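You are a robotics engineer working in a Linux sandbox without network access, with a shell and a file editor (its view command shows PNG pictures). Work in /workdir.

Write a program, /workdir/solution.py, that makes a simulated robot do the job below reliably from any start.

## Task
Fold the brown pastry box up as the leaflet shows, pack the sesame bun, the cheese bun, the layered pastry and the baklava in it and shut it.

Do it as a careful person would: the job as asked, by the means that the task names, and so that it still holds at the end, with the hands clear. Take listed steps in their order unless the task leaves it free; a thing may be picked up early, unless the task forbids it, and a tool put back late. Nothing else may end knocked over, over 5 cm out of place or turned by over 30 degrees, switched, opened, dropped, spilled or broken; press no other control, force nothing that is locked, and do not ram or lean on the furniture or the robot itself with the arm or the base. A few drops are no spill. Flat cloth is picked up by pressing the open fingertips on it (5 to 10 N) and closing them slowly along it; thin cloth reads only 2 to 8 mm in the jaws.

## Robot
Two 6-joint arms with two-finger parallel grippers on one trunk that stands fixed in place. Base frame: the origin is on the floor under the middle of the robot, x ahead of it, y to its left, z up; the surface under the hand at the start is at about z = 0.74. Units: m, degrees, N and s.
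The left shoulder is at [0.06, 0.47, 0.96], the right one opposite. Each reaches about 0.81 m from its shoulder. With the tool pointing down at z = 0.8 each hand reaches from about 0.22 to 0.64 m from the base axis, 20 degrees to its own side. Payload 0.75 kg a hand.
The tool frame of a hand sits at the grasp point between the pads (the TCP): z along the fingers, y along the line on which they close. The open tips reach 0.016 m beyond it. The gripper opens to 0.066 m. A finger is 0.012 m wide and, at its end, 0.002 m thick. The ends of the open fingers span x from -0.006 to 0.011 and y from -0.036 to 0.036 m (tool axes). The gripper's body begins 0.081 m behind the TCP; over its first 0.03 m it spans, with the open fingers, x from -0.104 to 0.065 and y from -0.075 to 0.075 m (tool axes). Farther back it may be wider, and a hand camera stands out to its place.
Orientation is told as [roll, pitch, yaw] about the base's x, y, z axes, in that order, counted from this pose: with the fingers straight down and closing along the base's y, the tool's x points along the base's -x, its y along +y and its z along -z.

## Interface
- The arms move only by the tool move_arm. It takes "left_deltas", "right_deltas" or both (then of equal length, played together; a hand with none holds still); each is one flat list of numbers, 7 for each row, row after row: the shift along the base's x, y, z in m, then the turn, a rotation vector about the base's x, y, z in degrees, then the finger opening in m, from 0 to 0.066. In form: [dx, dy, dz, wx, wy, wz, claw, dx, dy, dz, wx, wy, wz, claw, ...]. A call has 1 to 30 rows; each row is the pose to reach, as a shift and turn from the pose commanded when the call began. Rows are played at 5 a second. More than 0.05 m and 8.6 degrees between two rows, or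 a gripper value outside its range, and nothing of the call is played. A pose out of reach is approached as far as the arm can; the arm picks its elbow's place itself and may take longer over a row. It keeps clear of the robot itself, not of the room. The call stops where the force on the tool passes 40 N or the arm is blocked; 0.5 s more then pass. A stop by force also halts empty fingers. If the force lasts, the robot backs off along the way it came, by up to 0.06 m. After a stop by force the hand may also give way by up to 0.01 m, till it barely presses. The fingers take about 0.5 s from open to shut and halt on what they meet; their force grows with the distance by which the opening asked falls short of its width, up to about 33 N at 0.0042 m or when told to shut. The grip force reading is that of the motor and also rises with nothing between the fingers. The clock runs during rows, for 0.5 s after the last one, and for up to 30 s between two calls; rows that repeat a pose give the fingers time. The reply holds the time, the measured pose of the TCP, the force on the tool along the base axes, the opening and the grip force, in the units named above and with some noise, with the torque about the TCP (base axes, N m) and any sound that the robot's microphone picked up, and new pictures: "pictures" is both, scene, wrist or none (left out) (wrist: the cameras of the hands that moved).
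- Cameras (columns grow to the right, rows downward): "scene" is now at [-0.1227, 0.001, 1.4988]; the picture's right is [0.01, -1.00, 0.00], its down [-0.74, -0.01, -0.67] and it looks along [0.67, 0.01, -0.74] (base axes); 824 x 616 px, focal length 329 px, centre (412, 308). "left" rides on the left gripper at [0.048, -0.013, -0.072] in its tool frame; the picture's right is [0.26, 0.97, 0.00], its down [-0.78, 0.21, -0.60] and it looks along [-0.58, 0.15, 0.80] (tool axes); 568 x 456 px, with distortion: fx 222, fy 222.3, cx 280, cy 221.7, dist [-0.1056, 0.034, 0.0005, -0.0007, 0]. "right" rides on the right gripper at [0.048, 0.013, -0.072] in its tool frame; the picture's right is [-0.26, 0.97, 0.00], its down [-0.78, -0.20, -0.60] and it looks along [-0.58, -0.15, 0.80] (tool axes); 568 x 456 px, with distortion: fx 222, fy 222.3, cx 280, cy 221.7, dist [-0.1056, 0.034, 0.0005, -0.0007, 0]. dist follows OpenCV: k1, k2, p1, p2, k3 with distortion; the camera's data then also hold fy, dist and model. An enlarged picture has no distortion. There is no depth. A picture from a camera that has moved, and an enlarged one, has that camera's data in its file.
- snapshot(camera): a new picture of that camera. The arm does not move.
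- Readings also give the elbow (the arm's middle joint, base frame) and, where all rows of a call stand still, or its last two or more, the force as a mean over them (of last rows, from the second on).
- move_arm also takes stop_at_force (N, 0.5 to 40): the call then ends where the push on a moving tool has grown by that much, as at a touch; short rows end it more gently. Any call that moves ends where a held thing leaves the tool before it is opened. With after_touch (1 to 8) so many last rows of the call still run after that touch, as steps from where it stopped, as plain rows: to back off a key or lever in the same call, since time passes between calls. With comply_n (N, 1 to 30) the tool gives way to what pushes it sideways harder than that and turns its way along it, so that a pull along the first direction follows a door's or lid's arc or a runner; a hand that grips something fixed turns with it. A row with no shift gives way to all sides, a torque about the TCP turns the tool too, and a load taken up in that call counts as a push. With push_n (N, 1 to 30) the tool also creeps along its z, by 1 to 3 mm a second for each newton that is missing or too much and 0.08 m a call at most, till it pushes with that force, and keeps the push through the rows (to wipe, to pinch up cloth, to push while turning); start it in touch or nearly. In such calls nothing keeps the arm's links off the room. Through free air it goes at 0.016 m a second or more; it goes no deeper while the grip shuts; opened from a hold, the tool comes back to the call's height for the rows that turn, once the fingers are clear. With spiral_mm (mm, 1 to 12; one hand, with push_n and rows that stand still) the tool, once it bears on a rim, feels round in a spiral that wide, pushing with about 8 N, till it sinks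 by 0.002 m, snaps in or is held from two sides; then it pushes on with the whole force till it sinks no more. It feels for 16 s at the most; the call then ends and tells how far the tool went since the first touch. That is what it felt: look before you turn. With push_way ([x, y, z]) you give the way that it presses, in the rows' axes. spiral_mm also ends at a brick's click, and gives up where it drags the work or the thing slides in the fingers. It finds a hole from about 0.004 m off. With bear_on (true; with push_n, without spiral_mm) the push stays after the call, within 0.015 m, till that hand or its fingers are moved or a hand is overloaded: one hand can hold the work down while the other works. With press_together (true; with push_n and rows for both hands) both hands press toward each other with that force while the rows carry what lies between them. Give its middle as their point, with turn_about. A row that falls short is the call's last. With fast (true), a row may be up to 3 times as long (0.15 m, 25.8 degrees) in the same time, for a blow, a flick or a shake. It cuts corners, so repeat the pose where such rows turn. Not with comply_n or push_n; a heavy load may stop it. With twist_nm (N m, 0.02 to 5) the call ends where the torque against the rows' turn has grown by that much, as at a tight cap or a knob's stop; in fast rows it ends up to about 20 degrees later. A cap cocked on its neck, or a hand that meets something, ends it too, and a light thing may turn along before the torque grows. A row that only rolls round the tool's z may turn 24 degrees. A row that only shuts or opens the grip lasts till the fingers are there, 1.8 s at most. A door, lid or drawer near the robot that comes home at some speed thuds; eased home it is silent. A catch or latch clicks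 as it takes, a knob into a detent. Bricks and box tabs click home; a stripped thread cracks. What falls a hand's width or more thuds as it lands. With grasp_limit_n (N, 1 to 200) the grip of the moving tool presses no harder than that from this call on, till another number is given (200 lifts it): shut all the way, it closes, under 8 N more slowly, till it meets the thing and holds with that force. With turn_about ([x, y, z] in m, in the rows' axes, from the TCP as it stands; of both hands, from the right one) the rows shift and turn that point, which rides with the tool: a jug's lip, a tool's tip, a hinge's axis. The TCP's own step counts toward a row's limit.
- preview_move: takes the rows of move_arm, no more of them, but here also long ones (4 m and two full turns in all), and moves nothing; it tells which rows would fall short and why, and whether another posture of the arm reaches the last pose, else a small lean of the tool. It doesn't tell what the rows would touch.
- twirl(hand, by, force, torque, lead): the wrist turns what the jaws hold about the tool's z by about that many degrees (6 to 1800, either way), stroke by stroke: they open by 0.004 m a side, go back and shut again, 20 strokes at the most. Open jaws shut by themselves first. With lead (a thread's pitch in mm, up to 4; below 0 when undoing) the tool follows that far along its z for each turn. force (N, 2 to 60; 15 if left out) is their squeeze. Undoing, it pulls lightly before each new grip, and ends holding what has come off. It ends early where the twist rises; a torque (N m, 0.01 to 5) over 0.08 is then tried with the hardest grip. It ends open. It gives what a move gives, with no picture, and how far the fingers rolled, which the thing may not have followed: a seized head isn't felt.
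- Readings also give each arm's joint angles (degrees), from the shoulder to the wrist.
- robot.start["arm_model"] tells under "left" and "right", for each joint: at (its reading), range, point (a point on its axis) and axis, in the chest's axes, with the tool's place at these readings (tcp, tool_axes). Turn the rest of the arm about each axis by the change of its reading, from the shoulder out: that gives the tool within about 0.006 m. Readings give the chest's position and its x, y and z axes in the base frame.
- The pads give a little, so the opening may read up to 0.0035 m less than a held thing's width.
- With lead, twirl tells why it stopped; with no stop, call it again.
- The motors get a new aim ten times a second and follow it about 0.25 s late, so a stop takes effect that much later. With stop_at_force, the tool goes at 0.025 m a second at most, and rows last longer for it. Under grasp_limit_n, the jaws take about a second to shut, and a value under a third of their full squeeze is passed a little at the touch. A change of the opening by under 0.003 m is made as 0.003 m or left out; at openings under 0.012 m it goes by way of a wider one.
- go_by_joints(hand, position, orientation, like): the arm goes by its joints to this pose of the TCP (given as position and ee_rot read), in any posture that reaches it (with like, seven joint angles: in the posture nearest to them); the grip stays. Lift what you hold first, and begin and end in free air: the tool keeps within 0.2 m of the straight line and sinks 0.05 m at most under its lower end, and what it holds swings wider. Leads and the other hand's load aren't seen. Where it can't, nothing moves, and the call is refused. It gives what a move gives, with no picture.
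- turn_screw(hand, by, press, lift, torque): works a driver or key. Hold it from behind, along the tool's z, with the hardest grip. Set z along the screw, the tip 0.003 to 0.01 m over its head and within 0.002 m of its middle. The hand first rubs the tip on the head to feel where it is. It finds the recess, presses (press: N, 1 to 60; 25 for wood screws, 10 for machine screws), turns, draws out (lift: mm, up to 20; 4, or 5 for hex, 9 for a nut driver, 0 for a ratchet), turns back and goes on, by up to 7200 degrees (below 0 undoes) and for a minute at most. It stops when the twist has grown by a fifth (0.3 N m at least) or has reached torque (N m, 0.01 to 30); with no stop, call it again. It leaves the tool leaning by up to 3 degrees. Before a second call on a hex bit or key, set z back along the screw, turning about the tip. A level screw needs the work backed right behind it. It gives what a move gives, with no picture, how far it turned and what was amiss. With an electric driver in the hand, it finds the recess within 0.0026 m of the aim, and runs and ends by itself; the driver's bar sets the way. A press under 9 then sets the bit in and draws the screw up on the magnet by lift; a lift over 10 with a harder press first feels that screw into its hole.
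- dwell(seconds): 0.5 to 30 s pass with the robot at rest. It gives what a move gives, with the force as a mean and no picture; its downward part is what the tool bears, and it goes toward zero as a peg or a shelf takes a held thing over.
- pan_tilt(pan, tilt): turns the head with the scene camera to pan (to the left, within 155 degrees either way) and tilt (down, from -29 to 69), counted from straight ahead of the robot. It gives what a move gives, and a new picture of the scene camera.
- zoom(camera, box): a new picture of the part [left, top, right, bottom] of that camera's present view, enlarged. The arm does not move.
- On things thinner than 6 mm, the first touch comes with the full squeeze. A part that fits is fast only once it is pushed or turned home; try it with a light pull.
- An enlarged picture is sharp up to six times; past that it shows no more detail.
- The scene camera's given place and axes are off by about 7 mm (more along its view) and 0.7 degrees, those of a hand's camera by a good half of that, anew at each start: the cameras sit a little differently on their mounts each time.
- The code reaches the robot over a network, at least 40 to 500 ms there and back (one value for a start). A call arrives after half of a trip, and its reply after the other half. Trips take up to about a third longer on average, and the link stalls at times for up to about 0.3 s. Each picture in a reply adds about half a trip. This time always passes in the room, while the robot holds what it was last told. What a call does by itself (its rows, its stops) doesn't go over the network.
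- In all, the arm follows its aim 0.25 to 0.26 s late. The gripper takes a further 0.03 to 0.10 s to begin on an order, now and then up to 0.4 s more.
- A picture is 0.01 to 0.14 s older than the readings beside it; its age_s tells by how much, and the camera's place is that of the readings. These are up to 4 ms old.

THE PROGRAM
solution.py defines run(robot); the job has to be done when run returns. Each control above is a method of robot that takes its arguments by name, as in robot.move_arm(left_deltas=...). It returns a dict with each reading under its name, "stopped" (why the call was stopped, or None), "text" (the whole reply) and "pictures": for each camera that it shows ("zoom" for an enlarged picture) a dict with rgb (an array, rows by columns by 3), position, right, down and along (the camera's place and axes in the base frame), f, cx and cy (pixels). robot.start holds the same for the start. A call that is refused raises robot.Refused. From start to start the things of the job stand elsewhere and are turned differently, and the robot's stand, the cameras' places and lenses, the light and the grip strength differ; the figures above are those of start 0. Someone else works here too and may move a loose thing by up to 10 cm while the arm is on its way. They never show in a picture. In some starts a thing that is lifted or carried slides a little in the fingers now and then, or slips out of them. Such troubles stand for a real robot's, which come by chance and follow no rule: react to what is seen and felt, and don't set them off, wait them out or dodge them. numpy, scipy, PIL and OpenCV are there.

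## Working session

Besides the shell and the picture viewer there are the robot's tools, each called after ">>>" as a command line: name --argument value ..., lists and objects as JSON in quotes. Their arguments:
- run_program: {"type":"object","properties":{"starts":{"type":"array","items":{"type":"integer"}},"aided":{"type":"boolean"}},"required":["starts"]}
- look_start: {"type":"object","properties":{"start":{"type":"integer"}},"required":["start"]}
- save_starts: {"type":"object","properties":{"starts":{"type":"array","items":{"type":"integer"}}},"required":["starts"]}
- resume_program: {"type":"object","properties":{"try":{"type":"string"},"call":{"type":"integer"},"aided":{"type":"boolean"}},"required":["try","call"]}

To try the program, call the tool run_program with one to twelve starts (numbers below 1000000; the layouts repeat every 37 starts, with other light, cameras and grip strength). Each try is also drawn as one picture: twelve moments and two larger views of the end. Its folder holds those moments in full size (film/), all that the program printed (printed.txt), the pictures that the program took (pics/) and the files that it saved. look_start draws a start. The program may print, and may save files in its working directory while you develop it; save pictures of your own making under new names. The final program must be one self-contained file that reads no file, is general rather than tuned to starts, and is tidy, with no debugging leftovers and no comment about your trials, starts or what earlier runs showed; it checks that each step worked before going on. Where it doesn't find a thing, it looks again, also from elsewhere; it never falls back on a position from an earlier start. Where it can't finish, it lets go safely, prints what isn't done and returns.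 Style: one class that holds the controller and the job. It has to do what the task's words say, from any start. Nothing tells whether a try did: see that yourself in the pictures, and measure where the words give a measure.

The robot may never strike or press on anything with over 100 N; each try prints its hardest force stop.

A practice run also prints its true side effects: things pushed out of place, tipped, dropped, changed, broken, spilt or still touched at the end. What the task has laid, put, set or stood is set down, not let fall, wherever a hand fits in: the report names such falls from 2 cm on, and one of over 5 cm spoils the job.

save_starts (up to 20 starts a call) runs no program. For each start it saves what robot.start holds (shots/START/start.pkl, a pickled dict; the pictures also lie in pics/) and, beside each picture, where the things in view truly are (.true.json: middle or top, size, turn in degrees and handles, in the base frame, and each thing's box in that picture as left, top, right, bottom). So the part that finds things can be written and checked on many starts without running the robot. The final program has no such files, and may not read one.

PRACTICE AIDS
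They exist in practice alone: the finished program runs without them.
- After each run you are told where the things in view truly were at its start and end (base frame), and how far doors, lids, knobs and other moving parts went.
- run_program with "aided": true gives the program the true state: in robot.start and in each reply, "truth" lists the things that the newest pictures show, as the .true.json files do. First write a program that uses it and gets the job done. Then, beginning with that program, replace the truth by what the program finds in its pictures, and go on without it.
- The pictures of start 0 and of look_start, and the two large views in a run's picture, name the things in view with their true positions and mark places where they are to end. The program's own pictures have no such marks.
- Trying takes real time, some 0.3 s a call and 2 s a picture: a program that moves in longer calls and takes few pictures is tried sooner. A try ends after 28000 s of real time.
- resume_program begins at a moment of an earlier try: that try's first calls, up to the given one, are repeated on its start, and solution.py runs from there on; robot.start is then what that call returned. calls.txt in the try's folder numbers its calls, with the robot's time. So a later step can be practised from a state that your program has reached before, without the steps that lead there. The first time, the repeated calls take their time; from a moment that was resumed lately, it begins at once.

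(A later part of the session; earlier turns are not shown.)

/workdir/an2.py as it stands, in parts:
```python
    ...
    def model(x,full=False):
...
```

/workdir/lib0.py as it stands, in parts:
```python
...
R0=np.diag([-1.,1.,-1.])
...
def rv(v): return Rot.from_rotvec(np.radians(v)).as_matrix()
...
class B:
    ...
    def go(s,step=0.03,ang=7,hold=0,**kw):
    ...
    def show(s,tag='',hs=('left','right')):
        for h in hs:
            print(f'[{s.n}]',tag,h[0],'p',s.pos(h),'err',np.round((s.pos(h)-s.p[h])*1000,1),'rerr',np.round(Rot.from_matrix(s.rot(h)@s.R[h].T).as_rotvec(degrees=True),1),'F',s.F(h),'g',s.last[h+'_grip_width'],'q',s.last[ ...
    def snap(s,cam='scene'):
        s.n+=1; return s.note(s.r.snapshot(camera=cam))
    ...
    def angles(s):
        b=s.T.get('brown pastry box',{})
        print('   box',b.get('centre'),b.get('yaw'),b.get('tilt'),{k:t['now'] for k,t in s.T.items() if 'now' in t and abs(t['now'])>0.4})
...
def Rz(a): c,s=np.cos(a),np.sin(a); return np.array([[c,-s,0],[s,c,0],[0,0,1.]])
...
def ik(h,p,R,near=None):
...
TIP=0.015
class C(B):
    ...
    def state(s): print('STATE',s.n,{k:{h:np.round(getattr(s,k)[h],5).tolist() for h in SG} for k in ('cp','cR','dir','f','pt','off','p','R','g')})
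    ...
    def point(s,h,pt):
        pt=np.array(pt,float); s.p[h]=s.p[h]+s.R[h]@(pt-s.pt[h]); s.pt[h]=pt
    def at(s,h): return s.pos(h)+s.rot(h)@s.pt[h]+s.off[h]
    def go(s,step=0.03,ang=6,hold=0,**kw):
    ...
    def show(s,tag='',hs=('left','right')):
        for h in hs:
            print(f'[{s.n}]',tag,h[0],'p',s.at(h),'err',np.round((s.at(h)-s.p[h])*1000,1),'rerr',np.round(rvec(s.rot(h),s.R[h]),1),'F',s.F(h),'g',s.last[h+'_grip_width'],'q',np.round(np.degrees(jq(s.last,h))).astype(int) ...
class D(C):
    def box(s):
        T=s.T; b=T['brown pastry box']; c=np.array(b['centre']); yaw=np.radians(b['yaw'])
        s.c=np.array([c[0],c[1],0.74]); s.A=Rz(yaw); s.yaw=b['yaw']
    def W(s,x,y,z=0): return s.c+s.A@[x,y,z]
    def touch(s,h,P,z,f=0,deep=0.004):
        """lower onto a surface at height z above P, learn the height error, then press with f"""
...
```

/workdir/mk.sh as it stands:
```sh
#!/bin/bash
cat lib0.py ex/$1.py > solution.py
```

>>> run_program --starts '[0]' --aided true

```text
start 0: the program ran to its end; ended at 84 s after 63 calls; force stops 0; side effects: pastry box is still touched; picture: runs/010_start0/film.png
truly, at the start (base frame, m): brown pastry box middle [0.399, 0.134, 0.741], turned 0.0 degrees; sesame bun middle [0.601, -0.232, 0.759], turned 80.0 degrees; brown pastry box inside top [0.399, 0.135, 0.743], turned 0.0 degrees; cheese bun middle [0.514, -0.133, 0.759], turned 80.0 degrees; layered pastry middle [0.616, -0.151, 0.757], turned 80.0 degrees; baklava middle [0.499, -0.214, 0.756], turned 80.0 degrees; brown pastry box left side middle [0.286, 0.133, 0.741], turned to 0.0 degrees (shut 90.0, open 0.0); brown pastry box inner wall middle [0.401, -0.044, 0.741], turned to -0.0 degrees (shut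 90.0, open 0.0); brown pastry box left front ear middle [0.287, 0.015, 0.741], turned to -0.0 degrees (shut 90.0, open 0.0); brown pastry box wall top middle [0.401, -0.014, 0.741], turned to -0.0 degrees (shut 90.0, open 0.0); brown pastry box front wall middle [0.4, 0.015, 0.741], turned to -0.0 degrees (shut 90.0, open 0.0); brown pastry box left back ear middle [0.286, 0.25, 0.741], turned to 0.0 degrees (shut 90.0, open 0.0); pastry pan middle [0.558, -0.183, 0.744], turned 80.0 degrees; brown pastry box back wall middle [0.399, 0.252, 0.741], turned to -0.0 degrees (shut 90.0, open 0.0); brown pastry box right front ear middle [0.513, 0.017, 0.741], turned to -0.0 degrees (shut 90.0, open 0.0); brown pastry box right side middle [0.513, 0.135, 0.741], turned to 0.0 degrees (shut 90.0, open 0.0)
truly, at the end (base frame, m): brown pastry box middle [0.387, 0.14, 0.741], turned 7.0 degrees; sesame bun middle [0.601, -0.232, 0.759], turned 80.0 degrees; brown pastry box inside top [0.387, 0.142, 0.743], turned 7.0 degrees; cheese bun middle [0.514, -0.133, 0.759], turned 80.0 degrees; layered pastry middle [0.616, -0.151, 0.757], turned 80.0 degrees; baklava middle [0.499, -0.214, 0.756], turned 80.0 degrees; brown pastry box front wall middle [0.401, 0.023, 0.742], turned to 0.2 degrees (shut 90.0, open 0.0); brown pastry box wall top middle [0.404, -0.007, 0.742], turned to -0.0 degrees (shut 90.0, open 0.0); brown pastry box inner wall middle [0.408, -0.036, 0.742], turned to -0.0 degrees (shut 90.0, open 0.0); brown pastry box left front ear middle [0.288, 0.01, 0.742], turned to 0.1 degrees (shut 90.0, open 0.0); brown pastry box right front ear middle [0.513, 0.037, 0.742], turned to 0.0 degrees (shut 90.0, open 0.0); brown pastry box right side middle [0.499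, 0.153, 0.742], turned to 2.0 degrees (shut 90.0, open 0.0); brown pastry box left side middle [0.274, 0.127, 0.742], turned to 0.0 degrees (shut 90.0, open 0.0); brown pastry box right back ear middle [0.485, 0.27, 0.742], turned to 0.0 degrees (shut 90.0, open 0.0); brown pastry box back wall middle [0.373, 0.258, 0.741], turned to -0.0 degrees (shut 90.0, open 0.0); brown pastry box left back ear middle [0.261, 0.243, 0.742], turned to 0.0 degrees (shut 90.0, open 0.0)
truly, parts that move: brown pastry box left side turns from 90 (shut) to 0 (open) degrees: 0 at the start, 0 to 0 on the way, 0 at the end; brown pastry box inner wall turns from 90 (shut) to 0 (open) degrees: -0 at the start, -0 to -0 on the way, -0 at the end; brown pastry box left front ear turns from 90 (shut) to 0 (open) degrees: -0 at the start, -0 to 0.2 on the way, 0.1 at the end; brown pastry box wall top turns from 90 (shut) to 0 (open) degrees: -0 at the start, -0 to -0 on the way, -0 at the end; brown pastry box front wall turns from 90 (shut) to 0 (open) degrees: -0 at the start, -0 to 0.2 on the way, 0.2 at the end; brown pastry box left back ear turns from 90 (shut) to 0 (open) degrees: 0 at the start, 0 to 0 on the way, 0 at the end; brown pastry box back wall turns from 90 (shut) to 0 (open) degrees: -0 at the start, -0.1 to 0.2 on the way, -0 at the end; brown pastry box right front ear turns from 90 (shut) to 0 (open) degrees: -0 at the start, -0 to -0 on the way, 0 at the end
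.1 -0.2 -0.9] rerr [-0.1 -0.4 -0.3] F [-4.2  2.   2. ] g 0.066 q [ 32  46  75   3  63 124]
   box [0.387, 0.14, 0.741] 7.0 0 {'right side': 2.0}
[48] 60 l p [0.4951 0.1957 0.7724] err [ 0.4  0.3 -3.7] rerr [ 0.2 -0.1 -0.4] F [ 5.8 -2.4 -1.7] g 0.066 q [ 33  42  79   3  63 125]
   box [0.387, 0.14, 0.741] 7.0 0 {'right side': 2.0}
[49] 40 l p [0.5061 0.1955 0.7669] err [ 0.8 -0.5 -0.3] rerr [ 0.  -0.1 -0.3] F [-4.3  2.3  1.4] g 0.066 q [ 32  44  76   3  64 124]
   box [0.387, 0.14, 0.741] 7.0 0 {'right side': 2.0}
[50] 90 l p [0.4738 0.1945 0.7774] err [-1.   0.6 -4.1] rerr [ 0.3  0.  -0.4] F [ 4.8 -3.  -2.4] g 0.066 q [ 34  39  84   3  61 126]
   box [0.387, 0.14, 0.741] 7.0 0 {'right side': 2.0}
[51] 70 l p [0.4889 0.1941 0.7783] err [ 0.4 -0.7 -0.8] rerr [ 0.1  0.  -0.4] F [-3.6  2.2  1. ] g 0.066 q [ 34  40  81   3  63 125]
   box [0.387, 0.14, 0.741] 7.0 0 {'right side': 2.0}
[52] 50 l p [0.5013 0.1946 0.7713] err [ 0.8 -1.1 -0.8] rerr [-0.   0.1 -0.4] F [-4.8  2.9  1. ] g 0.066 q [ 33  43  77   3  64 125]
   box [0.387, 0.14, 0.741] 7.0 0 {'right side': 2.0}
[53] 110 l p [0.4602 0.1927 0.7754] err [-1.  -0.2 -3.7] rerr [ 0.3  0.1 -0.5] F [ 4.4 -2.9 -2.6] g 0.066 q [ 36  37  88   4  59 127]
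   box [0.387, 0.14, 0.741] 7.0 0 {'right side': 2.0}
[54] 90 l p [0.4745 0.1933 0.7808] err [-0.3 -0.6 -0.7] rerr [-0.1 -0.1 -0.5] F [-4.4  2.1  1.3] g 0.066 q [ 34  38  84   4  61 126]
   box [0.387, 0.14, 0.741] 7.0 0 {'right side': 2.0}
[55] 70 l p [0.4887 0.194  0.7784] err [ 0.2 -0.9 -0.7] rerr [-0.1 -0.  -0.4] F [-4.7  2.7  0.3] g 0.066 q [ 33  40  81   4  63 125]
   box [0.387, 0.14, 0.741] 7.0 0 {'right side': 2.0}
[56] 130 l p [0.4481 0.1927 0.7694] err [-1.1  0.6 -2.8] rerr [ 0.1  0.  -0.6] F [ 5.3 -2.3 -2.5] g 0.066 q [ 36  36  91   4  57 128]
   box [0.387, 0.14, 0.741] 7.0 0 {'right side': 2.0}
[57] 110 l p [0.461  0.1921 0.7784] err [-0.2 -0.8 -0.7] rerr [-0.1 -0.  -0.1] F [-3.1  2.5  1. ] g 0.066 q [ 36  37  88   4  59 127]
   box [0.387, 0.14, 0.741] 7.0 0 {'right side': 2.0}
[58] 90 l p [0.4751 0.1936 0.7803] err [ 0.3 -0.3 -1.2] rerr [ 0.1  0.  -0.1] F [-4.7  2.7  0.8] g 0.066 q [ 34  38  84   4  61 126]
   box [0.387, 0.14, 0.741] 7.0 0 {'right side': 2.0}
[59] 70 l p [0.4891 0.1946 0.7781] err [ 0.6 -0.2 -1. ] rerr [ 0.1  0.  -0.2] F [-4.7  2.9  1.1] g 0.066 q [ 33  40  81   3  63 126]
   box [0.387, 0.14, 0.741] 7.0 0 {'right side': 2.0}
   box [0.387, 0.14, 0.741] 7.0 0 {'right side': 2.0}
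   box [0.387, 0.14, 0.741] 7.0 0 {'right side': 2.0}
```

```bash
cd /workdir/runs/010_start0; head -36 printed.txt | cut -c1-150
```

```text
[1]  l p [0.5556 0.1641 0.8195] err [ 1.6  0.1 -0.5] rerr [-0.  -0.4 -0.3] F [-4.8  3.3  0.4] g 0.066 q [ 28  42  70  15  61 111]
[1]  r p [0.3978 0.0694 0.7903] err [-1.2  0.4  0.3] rerr [ 0.1 -0.2  0.1] F [-3.7 -5.8  1.3] g 0.066 q [ 52  52  62  24  46 128]
[4] touch k=0 off=-12.6 r p [0.3991 0.0729 0.7418] err [-0.  -0.7 -1.2] rerr [ 0.2  0.3 -1.2] F [ 1.7  2.5 19.1] g 0.0654 q [ 52  56  60  25  43 128]
   box [0.4, 0.137, 0.741] 0.0 0 {}
TRY 10 6
[11] touch k=2 off=0.2 l p [0.552  0.1862 0.7411] err [-0.3 -0.5  1.1] rerr [ 0.3 -0.3 -0.3] F [-2.9  2.  -0.1] g 0.066 q [ 30  60  51   5  79 118]
[12]  l p [0.539  0.1882 0.7402] err [0.  1.2 0.2] rerr [ 0.2 -0.2 -0.3] F [10.4 -1.6  1.7] g 0.066 q [ 30  56  57   5  75 118]
[13]  l p [0.536  0.1902 0.7405] err [-2.8  2.  -5.4] rerr [ 0.7  0.6 -0.3] F [ 9.5 -0.5 -2.4] g 0.066 q [ 30  56  57   5  76 118]
   box [0.398, 0.136, 0.741] 1.0 0 {}
[14]  l p [0.5349 0.1906 0.744 ] err [-3.   2.4 -7.5] rerr [ 0.8  0.8 -0.4] F [10.7 -2.7 -3.2] g 0.066 q [ 30  56  57   5  77 118]
   box [0.397, 0.136, 0.741] 2.0 0 {'right side': 3.7}
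[15]  l p [0.521  0.1759 0.7486] err [-15.4 -12.3  -8.3] rerr [ 0.7  1.6 -2. ] F [ 6.4 -4.1 -2.2] g 0.066 q [ 32  55  58   5  78 118]
   box [0.397, 0.136, 0.741] 2.0 0 {'right side': 0.7}
   box [0.396, 0.136, 0.741] 2.0 0 {'right side': 0.7}
TRY 15 5
[23] touch k=2 off=-0.2 l p [0.5501 0.1895 0.741 ] err [ 2.3 -2.   1. ] rerr [-0.4 -0.5 -0.4] F [ 0.9 -1.2  0.9] g 0.066 q [ 28  63  44   7  86 118]
[24]  l p [0.5341 0.1921 0.74  ] err [0.9 1.3 0. ] rerr [-0.2 -0.1 -0.2] F [ 9.3 -1.5  2. ] g 0.066 q [ 29  59  52   8  82 119]
[25]  l p [0.5315 0.1947 0.7404] err [-2.4  2.6 -5.3] rerr [ 0.5  0.5 -0.4] F [ 8.6  1.2 -3.7] g 0.066 q [ 29  59  52   7  83 119]
   box [0.395, 0.137, 0.741] 3.0 0 {'right side': 1.4}
[26]  l p [0.5311 0.1948 0.7439] err [-1.9  2.7 -7.4] rerr [ 0.5  0.7 -0.4] F [11.2 -1.  -3.8] g 0.066 q [ 29  58  52   7  83 119]
   box [0.394, 0.137, 0.742] 3.0 0 {'right side': 5.1}
[27]  l p [0.5292 0.1962 0.7481] err [-2.2  4.1 -8.6] rerr [ 0.7  0.8 -0.2] F [12.1 -1.  -4.8] g 0.066 q [ 29  58  53   7  83 119]
   box [0.394, 0.137, 0.742] 3.0 0 {'right side': 9.6}
[28]  l p [0.5274 0.1977 0.7516] err [ -2.1   5.7 -10.4] rerr [ 0.9  0.9 -0.1] F [12.8  0.4 -6.1] g 0.066 q [ 29  57  54   7  83 119]
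   box [0.393, 0.138, 0.742] 4.0 0 {'right side': 13.6}
[29]  l p [0.5178 0.1869 0.7597] err [-9.1 -5.  -7.4] rerr [ 0.4  1.4 -1.1] F [ 6.3 -3.7 -2. ] g 0.066 q [ 30  56  55   8  84 119]
   box [0.392, 0.138, 0.741] 4.0 0 {'right side': 1.2}
   box [0.392, 0.138, 0.741] 4.0 0 {'right side': 1.2}
TRY 5 6
[37] touch k=2 off=0.4 l p [0.5391 0.1982 0.7401] err [-1.1 -0.1  0.1] rerr [ 0.2 -0.1 -0.4] F [ 0.2  0.  -1.1] g 0.066 q [ 30  52  66   3  66 123]
[38]  l p [0.5269 0.1979 0.74  ] err [-0.2  0.3  0. ] rerr [ 0.1 -0.1 -0.1] F [8.7 0.  2.3] g 0.066 q [ 31  50  70   3  64 123]
[39]  l p [0.5247 0.1999 0.741 ] err [-1.9  2.  -4.7] rerr [ 0.7  0.5 -0.3] F [ 8.4  1.2 -2.3] g 0.066 q [ 31  50  70   3  65 123]
   box [0.39, 0.139, 0.741] 5.0 0 {'right side': 2.2}
[40]  l p [0.5242 0.2002 0.7451] err [-1.5  2.4 -6.2] rerr [ 0.8  0.6 -0.3] F [10.3  0.2 -3.9] g 0.066 q [ 31  49  70   3  65 123]
   box [0.39, 0.139, 0.741] 5.0 0 {'right side': 6.5}
[41]  l p [0.5216 0.2026 0.7494] err [-2.7  4.9 -7.3] rerr [ 1.   0.7 -0.2] F [12.2 -1.8 -4.4] g 0.066 q [ 31  48  72   3  65 124]
```

```bash
cd /workdir
cat > ex/a9.py <<'E'
def run(robot):
    b=D(robot); b.box()
    Rr=rv([30,-8,0])@rv([0,0,-90])@R0
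    b.point('left',[0.003,-0.033,TIP]); b.point('right',[0.008,0,TIP])
    b.go(left=(b.W(0.155,0.03,0.08),rv([-15,0,0])@rv([0,0,90])@R0,0.066),right=(b.W(-0.03,-0.055,0.05),Rr,0.0),hold=1); b.show()
    b.touch('right',b.W(-0.03,-0.055),0.743,25)
    y=-0.02
    for lean,f,top in [(10,8,40),(10,10,40),(15,10,40),(15,6,40)]:
        b.snap(); b.box(); b.angles(); print('TRY',lean,f)
        Rl=b.A@rv([0,lean,0])@rv([-5,0,0])@rv([0,0,90])@R0
        b.go(left=(b.W(0.152,y,0.03),Rl,0.066,[0,0,0]))
        b.touch('left',b.W(0.152,y),0.74,1.5)
        b.go(left=[(b.W(0.139,y),),(None,None,None,b.A@[-f,0,-1.5])],hold=1,step=0.004); b.show('',['left'])
        e=b.at('left'); b.p['left']=e; P=[]
        for a in np.arange(5,top+1,5):
            t=np.radians(a); P.append((e+b.A@[0.054*(np.cos(t)-1),0,0.054*np.sin(t)],None,None,b.A@[-f,0,3]))
        b.go(left=P,pictures='wrist'); b.show('',['left']); b.angles()
        if b.T['right side']['now']>6: break
        b.go(left=(b.W(0.152,y,0.03),None,None,[0,0,0]))
    else: return
    b.state()
    def arc(a,r=0.04):
        t=np.radians(a); return b.W(0.0865+r*np.cos(t),y,0.0015+r*np.sin(t))
    b.go(left=(arc(-0,0.07)+[0,0,0.01],None,None,[0,0,0]),hold=1,step=0.008,pictures='wrist'); b.show('',['left']); b.angles()
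E
./mk.sh a9
```

```text
(no output)
```

>>> run_program --starts '[0]' --aided true

```text
start 0: the program crashed; ended at 12 s after 9 calls; force stops 0; side effects: pastry box is still touched; picture: runs/011_start0/film.png
truly, at the start (base frame, m): brown pastry box middle [0.399, 0.134, 0.741], turned 0.0 degrees; sesame bun middle [0.601, -0.232, 0.759], turned 80.0 degrees; brown pastry box inside top [0.399, 0.135, 0.743], turned 0.0 degrees; cheese bun middle [0.514, -0.133, 0.759], turned 80.0 degrees; layered pastry middle [0.616, -0.151, 0.757], turned 80.0 degrees; baklava middle [0.499, -0.214, 0.756], turned 80.0 degrees; brown pastry box left side middle [0.286, 0.133, 0.741], turned to 0.0 degrees (shut 90.0, open 0.0); brown pastry box inner wall middle [0.401, -0.044, 0.741], turned to -0.0 degrees (shut 90.0, open 0.0); brown pastry box left front ear middle [0.287, 0.015, 0.741], turned to -0.0 degrees (shut 90.0, open 0.0); brown pastry box wall top middle [0.401, -0.014, 0.741], turned to -0.0 degrees (shut 90.0, open 0.0); brown pastry box front wall middle [0.4, 0.015, 0.741], turned to -0.0 degrees (shut 90.0, open 0.0); brown pastry box left back ear middle [0.286, 0.25, 0.741], turned to 0.0 degrees (shut 90.0, open 0.0); pastry pan middle [0.558, -0.183, 0.744], turned 80.0 degrees; brown pastry box back wall middle [0.399, 0.252, 0.741], turned to -0.0 degrees (shut 90.0, open 0.0); brown pastry box right front ear middle [0.513, 0.017, 0.741], turned to -0.0 degrees (shut 90.0, open 0.0); brown pastry box right side middle [0.513, 0.135, 0.741], turned to 0.0 degrees (shut 90.0, open 0.0)
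truly, at the end (base frame, m): brown pastry box middle [0.401, 0.137, 0.741], turned 0.0 degrees; sesame bun middle [0.601, -0.232, 0.759], turned 80.0 degrees; brown pastry box inside top [0.401, 0.138, 0.743], turned 0.0 degrees; cheese bun middle [0.514, -0.133, 0.759], turned 80.0 degrees; layered pastry middle [0.616, -0.151, 0.757], turned 80.0 degrees; baklava middle [0.499, -0.214, 0.756], turned 80.0 degrees; brown pastry box right side middle [0.514, 0.138, 0.742], turned to 0.0 degrees (shut 90.0, open 0.0); brown pastry box front wall middle [0.402, 0.018, 0.742], turned to 0.0 degrees (shut 90.0, open 0.0); brown pastry box wall top middle [0.402, -0.012, 0.742], turned to -0.0 degrees (shut 90.0, open 0.0); brown pastry box left front ear middle [0.289, 0.018, 0.742], turned to 0.0 degrees (shut 90.0, open 0.0); brown pastry box right front ear middle [0.515, 0.02, 0.742], turned to 0.0 degrees (shut 90.0, open 0.0); brown pastry box left side middle [0.288, 0.136, 0.742], turned to 0.0 degrees (shut 90.0, open 0.0); brown pastry box inner wall middle [0.402, -0.041, 0.742], turned to -0.0 degrees (shut 90.0, open 0.0); brown pastry box right back ear middle [0.513, 0.255, 0.742], turned to 0.0 degrees (shut 90.0, open 0.0); brown pastry box back wall middle [0.4, 0.255, 0.741], turned to 0.0 degrees (shut 90.0, open 0.0); brown pastry box left back ear middle [0.287, 0.253, 0.742], turned to 0.0 degrees (shut 90.0, open 0.0)
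truly, parts that move: brown pastry box left side turns from 90 (shut) to 0 (open) degrees: 0 at the start, 0 to 0 on the way, 0 at the end; brown pastry box inner wall turns from 90 (shut) to 0 (open) degrees: -0 at the start, -0 to -0 on the way, -0 at the end; brown pastry box left front ear turns from 90 (shut) to 0 (open) degrees: -0 at the start, -0 to -0 on the way, 0 at the end; brown pastry box wall top turns from 90 (shut) to 0 (open) degrees: -0 at the start, -0 to -0 on the way, -0 at the end; brown pastry box front wall turns from 90 (shut) to 0 (open) degrees: -0 at the start, -0 to -0 on the way, 0 at the end; brown pastry box left back ear turns from 90 (shut) to 0 (open) degrees: 0 at the start, 0 to 0 on the way, 0 at the end; brown pastry box back wall turns from 90 (shut) to 0 (open) degrees: -0 at the start, -0 to -0 on the way, 0 at the end; brown pastry box right front ear turns from 90 (shut) to 0 (open) degrees: -0 at the start, -0 to -0 on the way, 0 at the end
[1]  l p [0.5552 0.1635 0.8202] err [ 1.2 -0.5  0.2] rerr [-0.1 -0.4 -0.3] F [-4.8  3.2  0.4] g 0.066 q [ 28  42  70  15  61 111]
[1]  r p [0.3698 0.0799 0.7902] err [0.8 0.9 0.2] rerr [ 0.1 -0.2  0.1] F [-2.4 -5.4  1.4] g 0.0 q [ 57  47  74  18  31 134]
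[4] touch k=0 off=-10.9 r p [0.3709 0.0839 0.7424] err [-0.2  0.2 -0.6] rerr [ 0.1 -0.3  0.5] F [ 0.   0.2 22.4] g 0.0 q [ 57  52  72  20  28 131]
   box [0.401, 0.137, 0.741] 0.0 0 {}
TRY 10 8
Traceback (most recent call last):
  File "solution.py", line 195, in run
    b.touch('left',b.W(0.152,y),0.74,1.5)
    ~~~~~~~^^^^^^^^^^^^^^^^^^^^^^^^^^^^^^
  File "solution.py", line 179, in touch
    s.go(**{h:(P-[0,0,deep*k-0.002],)},step=0.006,hold=1)
    ~~~~^^^^^^^^^^^^^^^^^^^^^^^^^^^^^^^^^^^^^^^^^^^^^^^^^
  File "solution.py", line 145, in go
    assert q is not None and (q>LIM[:,0]).all() and (q<LIM[:,1]).all(),(h,p,R,q)
           ^^^^^^^^^^^^^^^^^^^^^^^^^^^^^^^^^^^^^^^^^^^^^^^^^^^^^^^^^^^
AssertionError: ('left', array([0.553, 0.117, 0.734]), array([[ 0.0151, -0.9848, -0.173 ],
       [-0.9962,  0.    , -0.0872],
       [ 0.0858,  0.1736, -0.9811]]), array([0.5874, 1.2282, 0.524 , 0.1698, 1.4878, 2.1434]))
```

>>> run_program --starts '[8]' --aided true

```text
start 8: the program crashed; ended at 9 s after 5 calls; force stops 0; side effects: pastry box is still touched; picture: runs/012_start8/film.png
truly, at the start (base frame, m): brown pastry box middle [0.357, 0.08, 0.741], turned -9.0 degrees; sesame bun middle [0.424, -0.33, 0.759], turned 119.0 degrees; brown pastry box inside top [0.357, 0.082, 0.743], turned -9.0 degrees; cheese bun middle [0.293, -0.31, 0.759], turned 119.0 degrees; layered pastry middle [0.384, -0.259, 0.757], turned 119.0 degrees; baklava middle [0.333, -0.381, 0.756], turned 119.0 degrees; pastry pan middle [0.358, -0.32, 0.744], turned 119.0 degrees; brown pastry box front wall middle [0.337, -0.037, 0.741], turned to -0.0 degrees (shut 90.0, open 0.0); brown pastry box wall top middle [0.332, -0.066, 0.741], turned to -0.0 degrees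 (shut 90.0, open 0.0); brown pastry box left front ear middle [0.226, -0.017, 0.741], turned to -0.0 degrees (shut 90.0, open 0.0); brown pastry box inner wall middle [0.328, -0.095, 0.741], turned to -0.0 degrees (shut 90.0, open 0.0); brown pastry box left side middle [0.245, 0.099, 0.741], turned to 0.0 degrees (shut 90.0, open 0.0); brown pastry box right front ear middle [0.449, -0.054, 0.741], turned to -0.0 degrees (shut 90.0, open 0.0); brown pastry box right side middle [0.468, 0.062, 0.741], turned to 0.0 degrees (shut 90.0, open 0.0); brown pastry box back wall middle [0.376, 0.197, 0.741], turned to -0.0 degrees (shut 90.0, open 0.0); brown pastry box left back ear middle [0.264, 0.215, 0.741], turned to 0.0 degrees (shut 90.0, open 0.0)
truly, at the end (base frame, m): brown pastry box middle [0.357, 0.081, 0.741], turned -9.0 degrees; sesame bun middle [0.424, -0.33, 0.759], turned 119.0 degrees; brown pastry box inside top [0.357, 0.083, 0.743], turned -9.0 degrees; cheese bun middle [0.293, -0.31, 0.759], turned 119.0 degrees; layered pastry middle [0.384, -0.259, 0.757], turned 119.0 degrees; baklava middle [0.333, -0.381, 0.756], turned 119.0 degrees; brown pastry box front wall middle [0.338, -0.036, 0.742], turned to 0.0 degrees (shut 90.0, open 0.0); brown pastry box wall top middle [0.333, -0.065, 0.742], turned to -0.0 degrees (shut 90.0, open 0.0); brown pastry box right side middle [0.469, 0.062, 0.742], turned to 0.0 degrees (shut 90.0, open 0.0); brown pastry box left front ear middle [0.226, -0.017, 0.742], turned to 0.0 degrees (shut 90.0, open 0.0); brown pastry box left side middle [0.245, 0.099, 0.742], turned to 0.0 degrees (shut 90.0, open 0.0); brown pastry box inner wall middle [0.328, -0.094, 0.742], turned to -0.0 degrees (shut 90.0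, open 0.0); brown pastry box right back ear middle [0.488, 0.178, 0.742], turned to 0.0 degrees (shut 90.0, open 0.0); pastry box leaflet middle [0.627, 0.136, 0.873], turned -93.0 degrees; brown pastry box right front ear middle [0.449, -0.054, 0.742], turned to 0.0 degrees (shut 90.0, open 0.0); brown pastry box back wall middle [0.376, 0.198, 0.742], turned to 0.0 degrees (shut 90.0, open 0.0)
truly, parts that move: brown pastry box front wall turns from 90 (shut) to 0 (open) degrees: -0 at the start, -0 to -0 on the way, 0 at the end; brown pastry box wall top turns from 90 (shut) to 0 (open) degrees: -0 at the start, -0 to -0 on the way, -0 at the end; brown pastry box left front ear turns from 90 (shut) to 0 (open) degrees: -0 at the start, -0 to -0 on the way, 0 at the end; brown pastry box inner wall turns from 90 (shut) to 0 (open) degrees: -0 at the start, -0 to -0 on the way, -0 at the end; brown pastry box left side turns from 90 (shut) to 0 (open) degrees: 0 at the start, 0 to 0 on the way, 0 at the end; brown pastry box right front ear turns from 90 (shut) to 0 (open) degrees: -0 at the start, -0 to -0 on the way, 0 at the end; brown pastry box right side turns from 90 (shut) to 0 (open) degrees: 0 at the start, 0 to 0 on the way, 0 at the end; brown pastry box back wall turns from 90 (shut) to 0 (open) degrees: -0 at the start, -0 to -0 on the way, 0 at the end
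[1]  l p [0.5175 0.0862 0.8193] err [ 2.7  0.9 -0.7] rerr [-0.1 -0.5 -0.3] F [-5.   2.9  0.2] g 0.0659 q [ 38  44  66  14  60 121]
[1]  r p [0.3204 0.033  0.7884] err [ 1.6  2.6 -1.6] rerr [ 0.3 -0.1  0.6] F [-1.8 -4.3  2.1] g 0.0 q [ 59  36  95  25  20 127]
[4] touch k=0 off=-8.7 r p [0.3216 0.034  0.7423] err [-0.3 -0.8 -0.7] rerr [ 0.1 -0.7  0.6] F [ 1.3  3.8 19.7] g 0.0 q [ 59  42  94  30  16 121]
   box [0.357, 0.081, 0.741] -9.0 0 {}
TRY 10 8
Traceback (most recent call last):
  File "solution.py", line 194, in run
    b.go(left=(b.W(0.152,y,0.03),Rl,0.066,[0,0,0]))
    ~~~~^^^^^^^^^^^^^^^^^^^^^^^^^^^^^^^^^^^^^^^^^^^
  File "solution.py", line 145, in go
    assert q is not None and (q>LIM[:,0]).all() and (q<LIM[:,1]).all(),(h,p,R,q)
           ^^^^^^^^^^^^^^^^^^^^^^^^^^^^^^^^^^^^^^^^^^^^^^^^^^^^^^^^^^^
AssertionError: ('left', array([0.504 , 0.0375, 0.77  ]), array([[-0.1409, -0.9727, -0.1845],
       [-0.9863,  0.1541, -0.059 ],
       [ 0.0858,  0.1736, -0.9811]]), None)
```

```bash
cd /workdir; sed -i 's/b.W(-0.03,-0.055/b.W(-0.04,0.02/g; s/y=-0.02/y=0.055/; s/rv(\[30,-8,0\])/rv([30,-12,0])/; s/rv(\[-5,0,0\])/rv([-6,0,0])/' ex/a9.py; ./mk.sh a9; python3 - <<'E'
from lib0 import *
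A=Rz(np.radians(-9)); c=np.array([0.357,0.08,0.74])
for lean in (10,15):
    R=A@rv([0,lean,0])@rv([-6,0,0])@rv([0,0,90])@R0
    print(np.degrees(ik('left',c+A@[0.152,0.055,-0.01]-R@[0.003,-0.033,TIP],R)))
R=rv([30,-12,0])@rv([0,0,-90])@R0; print(np.degrees(ik('right',c+A@[-0.04,0.02,0]-R@[0.008,0,TIP],R)))
E
```

```text
[ 35.8222  61.2328  49.4747  10.1746  75.7428 114.2789]
[ 34.9982  66.9519  38.0696  11.9634  85.9985 114.7957]
[ 64.7211  51.6862  75.5252   5.2859  20.6056 150.309 ]
```

>>> run_program --starts '[8]' --aided true

```text
start 8: the program ran to its end; ended at 48 s after 32 calls; force stops 0; side effects: pastry box is still touched; picture: runs/013_start8/film.png
truly, at the start (base frame, m): brown pastry box middle [0.357, 0.08, 0.741], turned -9.0 degrees; sesame bun middle [0.424, -0.33, 0.759], turned 119.0 degrees; brown pastry box inside top [0.357, 0.082, 0.743], turned -9.0 degrees; cheese bun middle [0.293, -0.31, 0.759], turned 119.0 degrees; layered pastry middle [0.384, -0.259, 0.757], turned 119.0 degrees; baklava middle [0.333, -0.381, 0.756], turned 119.0 degrees; pastry pan middle [0.358, -0.32, 0.744], turned 119.0 degrees; brown pastry box front wall middle [0.337, -0.037, 0.741], turned to -0.0 degrees (shut 90.0, open 0.0); brown pastry box wall top middle [0.332, -0.066, 0.741], turned to -0.0 degrees (shut 90.0, open 0.0); brown pastry box left front ear middle [0.226, -0.017, 0.741], turned to -0.0 degrees (shut 90.0, open 0.0); brown pastry box inner wall middle [0.328, -0.095, 0.741], turned to -0.0 degrees (shut 90.0, open 0.0); brown pastry box left side middle [0.245, 0.099, 0.741], turned to 0.0 degrees (shut 90.0, open 0.0); brown pastry box right front ear middle [0.449, -0.054, 0.741], turned to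 -0.0 degrees (shut 90.0, open 0.0); brown pastry box right side middle [0.468, 0.062, 0.741], turned to 0.0 degrees (shut 90.0, open 0.0); brown pastry box back wall middle [0.376, 0.197, 0.741], turned to -0.0 degrees (shut 90.0, open 0.0); brown pastry box left back ear middle [0.264, 0.215, 0.741], turned to 0.0 degrees (shut 90.0, open 0.0)
truly, at the end (base frame, m): brown pastry box middle [0.355, 0.082, 0.741], turned -8.0 degrees; brown pastry box inside top [0.355, 0.084, 0.743], turned -8.0 degrees; cheese bun middle [0.293, -0.31, 0.759], turned 119.0 degrees; layered pastry middle [0.384, -0.259, 0.757], turned 119.0 degrees; baklava middle [0.333, -0.381, 0.756], turned 119.0 degrees; brown pastry box right side middle [0.465, 0.066, 0.749], turned to 17.4 degrees (shut 90.0, open 0.0); brown pastry box right back ear middle [0.482, 0.183, 0.749], turned to 0.0 degrees (shut 90.0, open 0.0); brown pastry box left side middle [0.243, 0.098, 0.742], turned to 0.0 degrees (shut 90.0, open 0.0); brown pastry box back wall middle [0.372, 0.199, 0.741], turned to 0.0 degrees (shut 90.0, open 0.0); brown pastry box left back ear middle [0.26, 0.215, 0.742], turned to 0.0 degrees (shut 90.0, open 0.0); brown pastry box front wall middle [0.338, -0.035, 0.742], turned to 0.0 degrees (shut 90.0, open 0.0); pastry box leaflet middle [0.631, 0.135, 0.873], turned -92.0 degrees; brown pastry box left front ear middle [0.226, -0.018, 0.742], turned to 0.0 degrees (shut 90.0, open 0.0); brown pastry box wall top middle [0.333, -0.064, 0.742], turned to -0.0 degrees (shut 90.0, open 0.0); brown pastry box right front ear middle [0.448, -0.05, 0.749], turned to 0.0 degrees (shut 90.0, open 0.0); brown pastry box right lid wing middle [0.49, 0.3, 0.742], turned to -0.0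 degrees (shut 90.0, open 0.0)
truly, parts that move: brown pastry box front wall turns from 90 (shut) to 0 (open) degrees: -0 at the start, -0 to -0 on the way, 0 at the end; brown pastry box wall top turns from 90 (shut) to 0 (open) degrees: -0 at the start, -0 to -0 on the way, -0 at the end; brown pastry box left front ear turns from 90 (shut) to 0 (open) degrees: -0 at the start, -0 to -0 on the way, 0 at the end; brown pastry box inner wall turns from 90 (shut) to 0 (open) degrees: -0 at the start, -0 to -0 on the way, -0 at the end; brown pastry box left side turns from 90 (shut) to 0 (open) degrees: 0 at the start, 0 to 0 on the way, 0 at the end; brown pastry box right front ear turns from 90 (shut) to 0 (open) degrees: -0 at the start, -0 to -0 on the way, 0 at the end; brown pastry box right side turns from 90 (shut) to 0 (open) degrees: 0 at the start, 0 to 41.5 on the way, 17.4 at the end; brown pastry box back wall turns from 90 (shut) to 0 (open) degrees: -0 at the start, -0 to -0 on the way, 0 at the end
0  77 114]
[11]  l p [0.5035 0.1143 0.7402] err [0.6 0.7 0.2] rerr [ 0.2 -0.3 -0.6] F [ 9.5 -2.6  2.7] g 0.0659 q [ 36  57  56  10  74 114]
[12]  l p [0.4703 0.1033 0.7677] err [-20.7 -13.   -7.2] rerr [ 0.6  1.6 -2.9] F [ 6.8 -5.1 -2. ] g 0.0659 q [ 39  51  62  11  75 114]
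   box [0.356, 0.081, 0.741] -9.0 0 {}
   box [0.356, 0.081, 0.741] -9.0 0 {}
TRY 10 10
[20] touch k=2 off=-3.6 l p [0.5172 0.1123 0.7411] err [ 0.3 -0.9  1.1] rerr [-0.1 -0.4 -0.4] F [-4.6  2.7 -0.8] g 0.0659 q [ 36  60  50  10  77 114]
[21]  l p [0.5024 0.115  0.7405] err [0.5 1.4 0.5] rerr [ 0.1 -0.1 -0.5] F [11.6 -1.1  2.7] g 0.0659 q [ 36  56  56  10  74 114]
[22]  l p [0.4628 0.102  0.7656] err [-27.1 -14.9  -9.6] rerr [ 0.6  2.4 -3.5] F [ 6.3 -4.  -2.2] g 0.0659 q [ 40  51  62  11  76 114]
   box [0.355, 0.082, 0.741] -9.0 0 {'right side': 2.4}
   box [0.355, 0.082, 0.741] -9.0 0 {'right side': 2.4}
TRY 15 10
[29] touch k=1 off=-5.0 l p [0.514  0.1128 0.74  ] err [ 0.4 -0.2  0. ] rerr [-0.1 -0.2 -0.2] F [ 6.1 -4.7  3.2] g 0.0655 q [ 35  64  41  12  86 114]
[30]  l p [0.5003 0.1146 0.7404] err [-0.6 -0.   0.4] rerr [-0.1  0.1 -0.7] F [15.1 -3.4  2.8] g 0.0659 q [ 36  61  48  12  82 114]
[31]  l p [0.4872 0.1174 0.7735] err [-0.6  0.9 -1.6] rerr [ 0.1  0.2 -0.5] F [14.  -2.8 -1.3] g 0.0659 q [ 36  54  54  12  83 115]
   box [0.355, 0.082, 0.741] -8.0 0 {'right side': 41.5}
STATE 31 {'cp': {'left': [0.44144, 0.10587, 0.82012], 'right': [0.30666, 0.07204, 0.71645]}, 'cR': {'left': [[-0.16831, -0.94462, -0.28173], [-0.9785, 0.19467, -0.06814], [0.11921, 0.2642, -0.95707]], 'right': [[-0.04327, 0.98709, 0.15422], [0.91237, -0.02385, 0.40867], [0.40707, 0.15839, -0.89956]]}, 'dir': {'left': [1.0, -1.0, 1.0, 1.0, -0.98769, 1.0], 'right': [0.82132, 1.0, -1.0, -0.06487, 1.0, 0.03405]}, 'f': {'left': [-9.87688, 1.56434, 3.0], 'right': [0.0, 0.0, -25.0]}, 'pt': {'left': [0.003, -0.033, 0.015], 'right': [0.008, 0.0, 0.015]}, 'off': {'left': [0.0, 0.0, -0.00505], 'right': [0.0, 0.0, -0.00822]}, 'p': {'left': [0.4878, 0.11654, 0.77506], 'right': [0.323, 0.1101, 0.743]}, 'R': {'left':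 [[-0.12886, -0.95403, -0.27058], [-0.98651, 0.1511, -0.06298], [0.10097, 0.25882, -0.96063]], 'right': [[-0.05339, 0.97864, 0.19851], [0.86652, -0.05339, 0.49628], [0.49628, 0.19851, -0.84516]]}, 'g': {'left': 0.066, 'right': 0.0}}
[32]  l p [0.5194 0.1119 0.7531] err [1.2 0.1 1.6] rerr [-0.3 -0.3 -0. ] F [-7.5  5.2  1.2] g 0.0659 q [ 35  65  37  12  89 115]
   box [0.355, 0.082, 0.741] -8.0 0 {'right side': 17.4}
```

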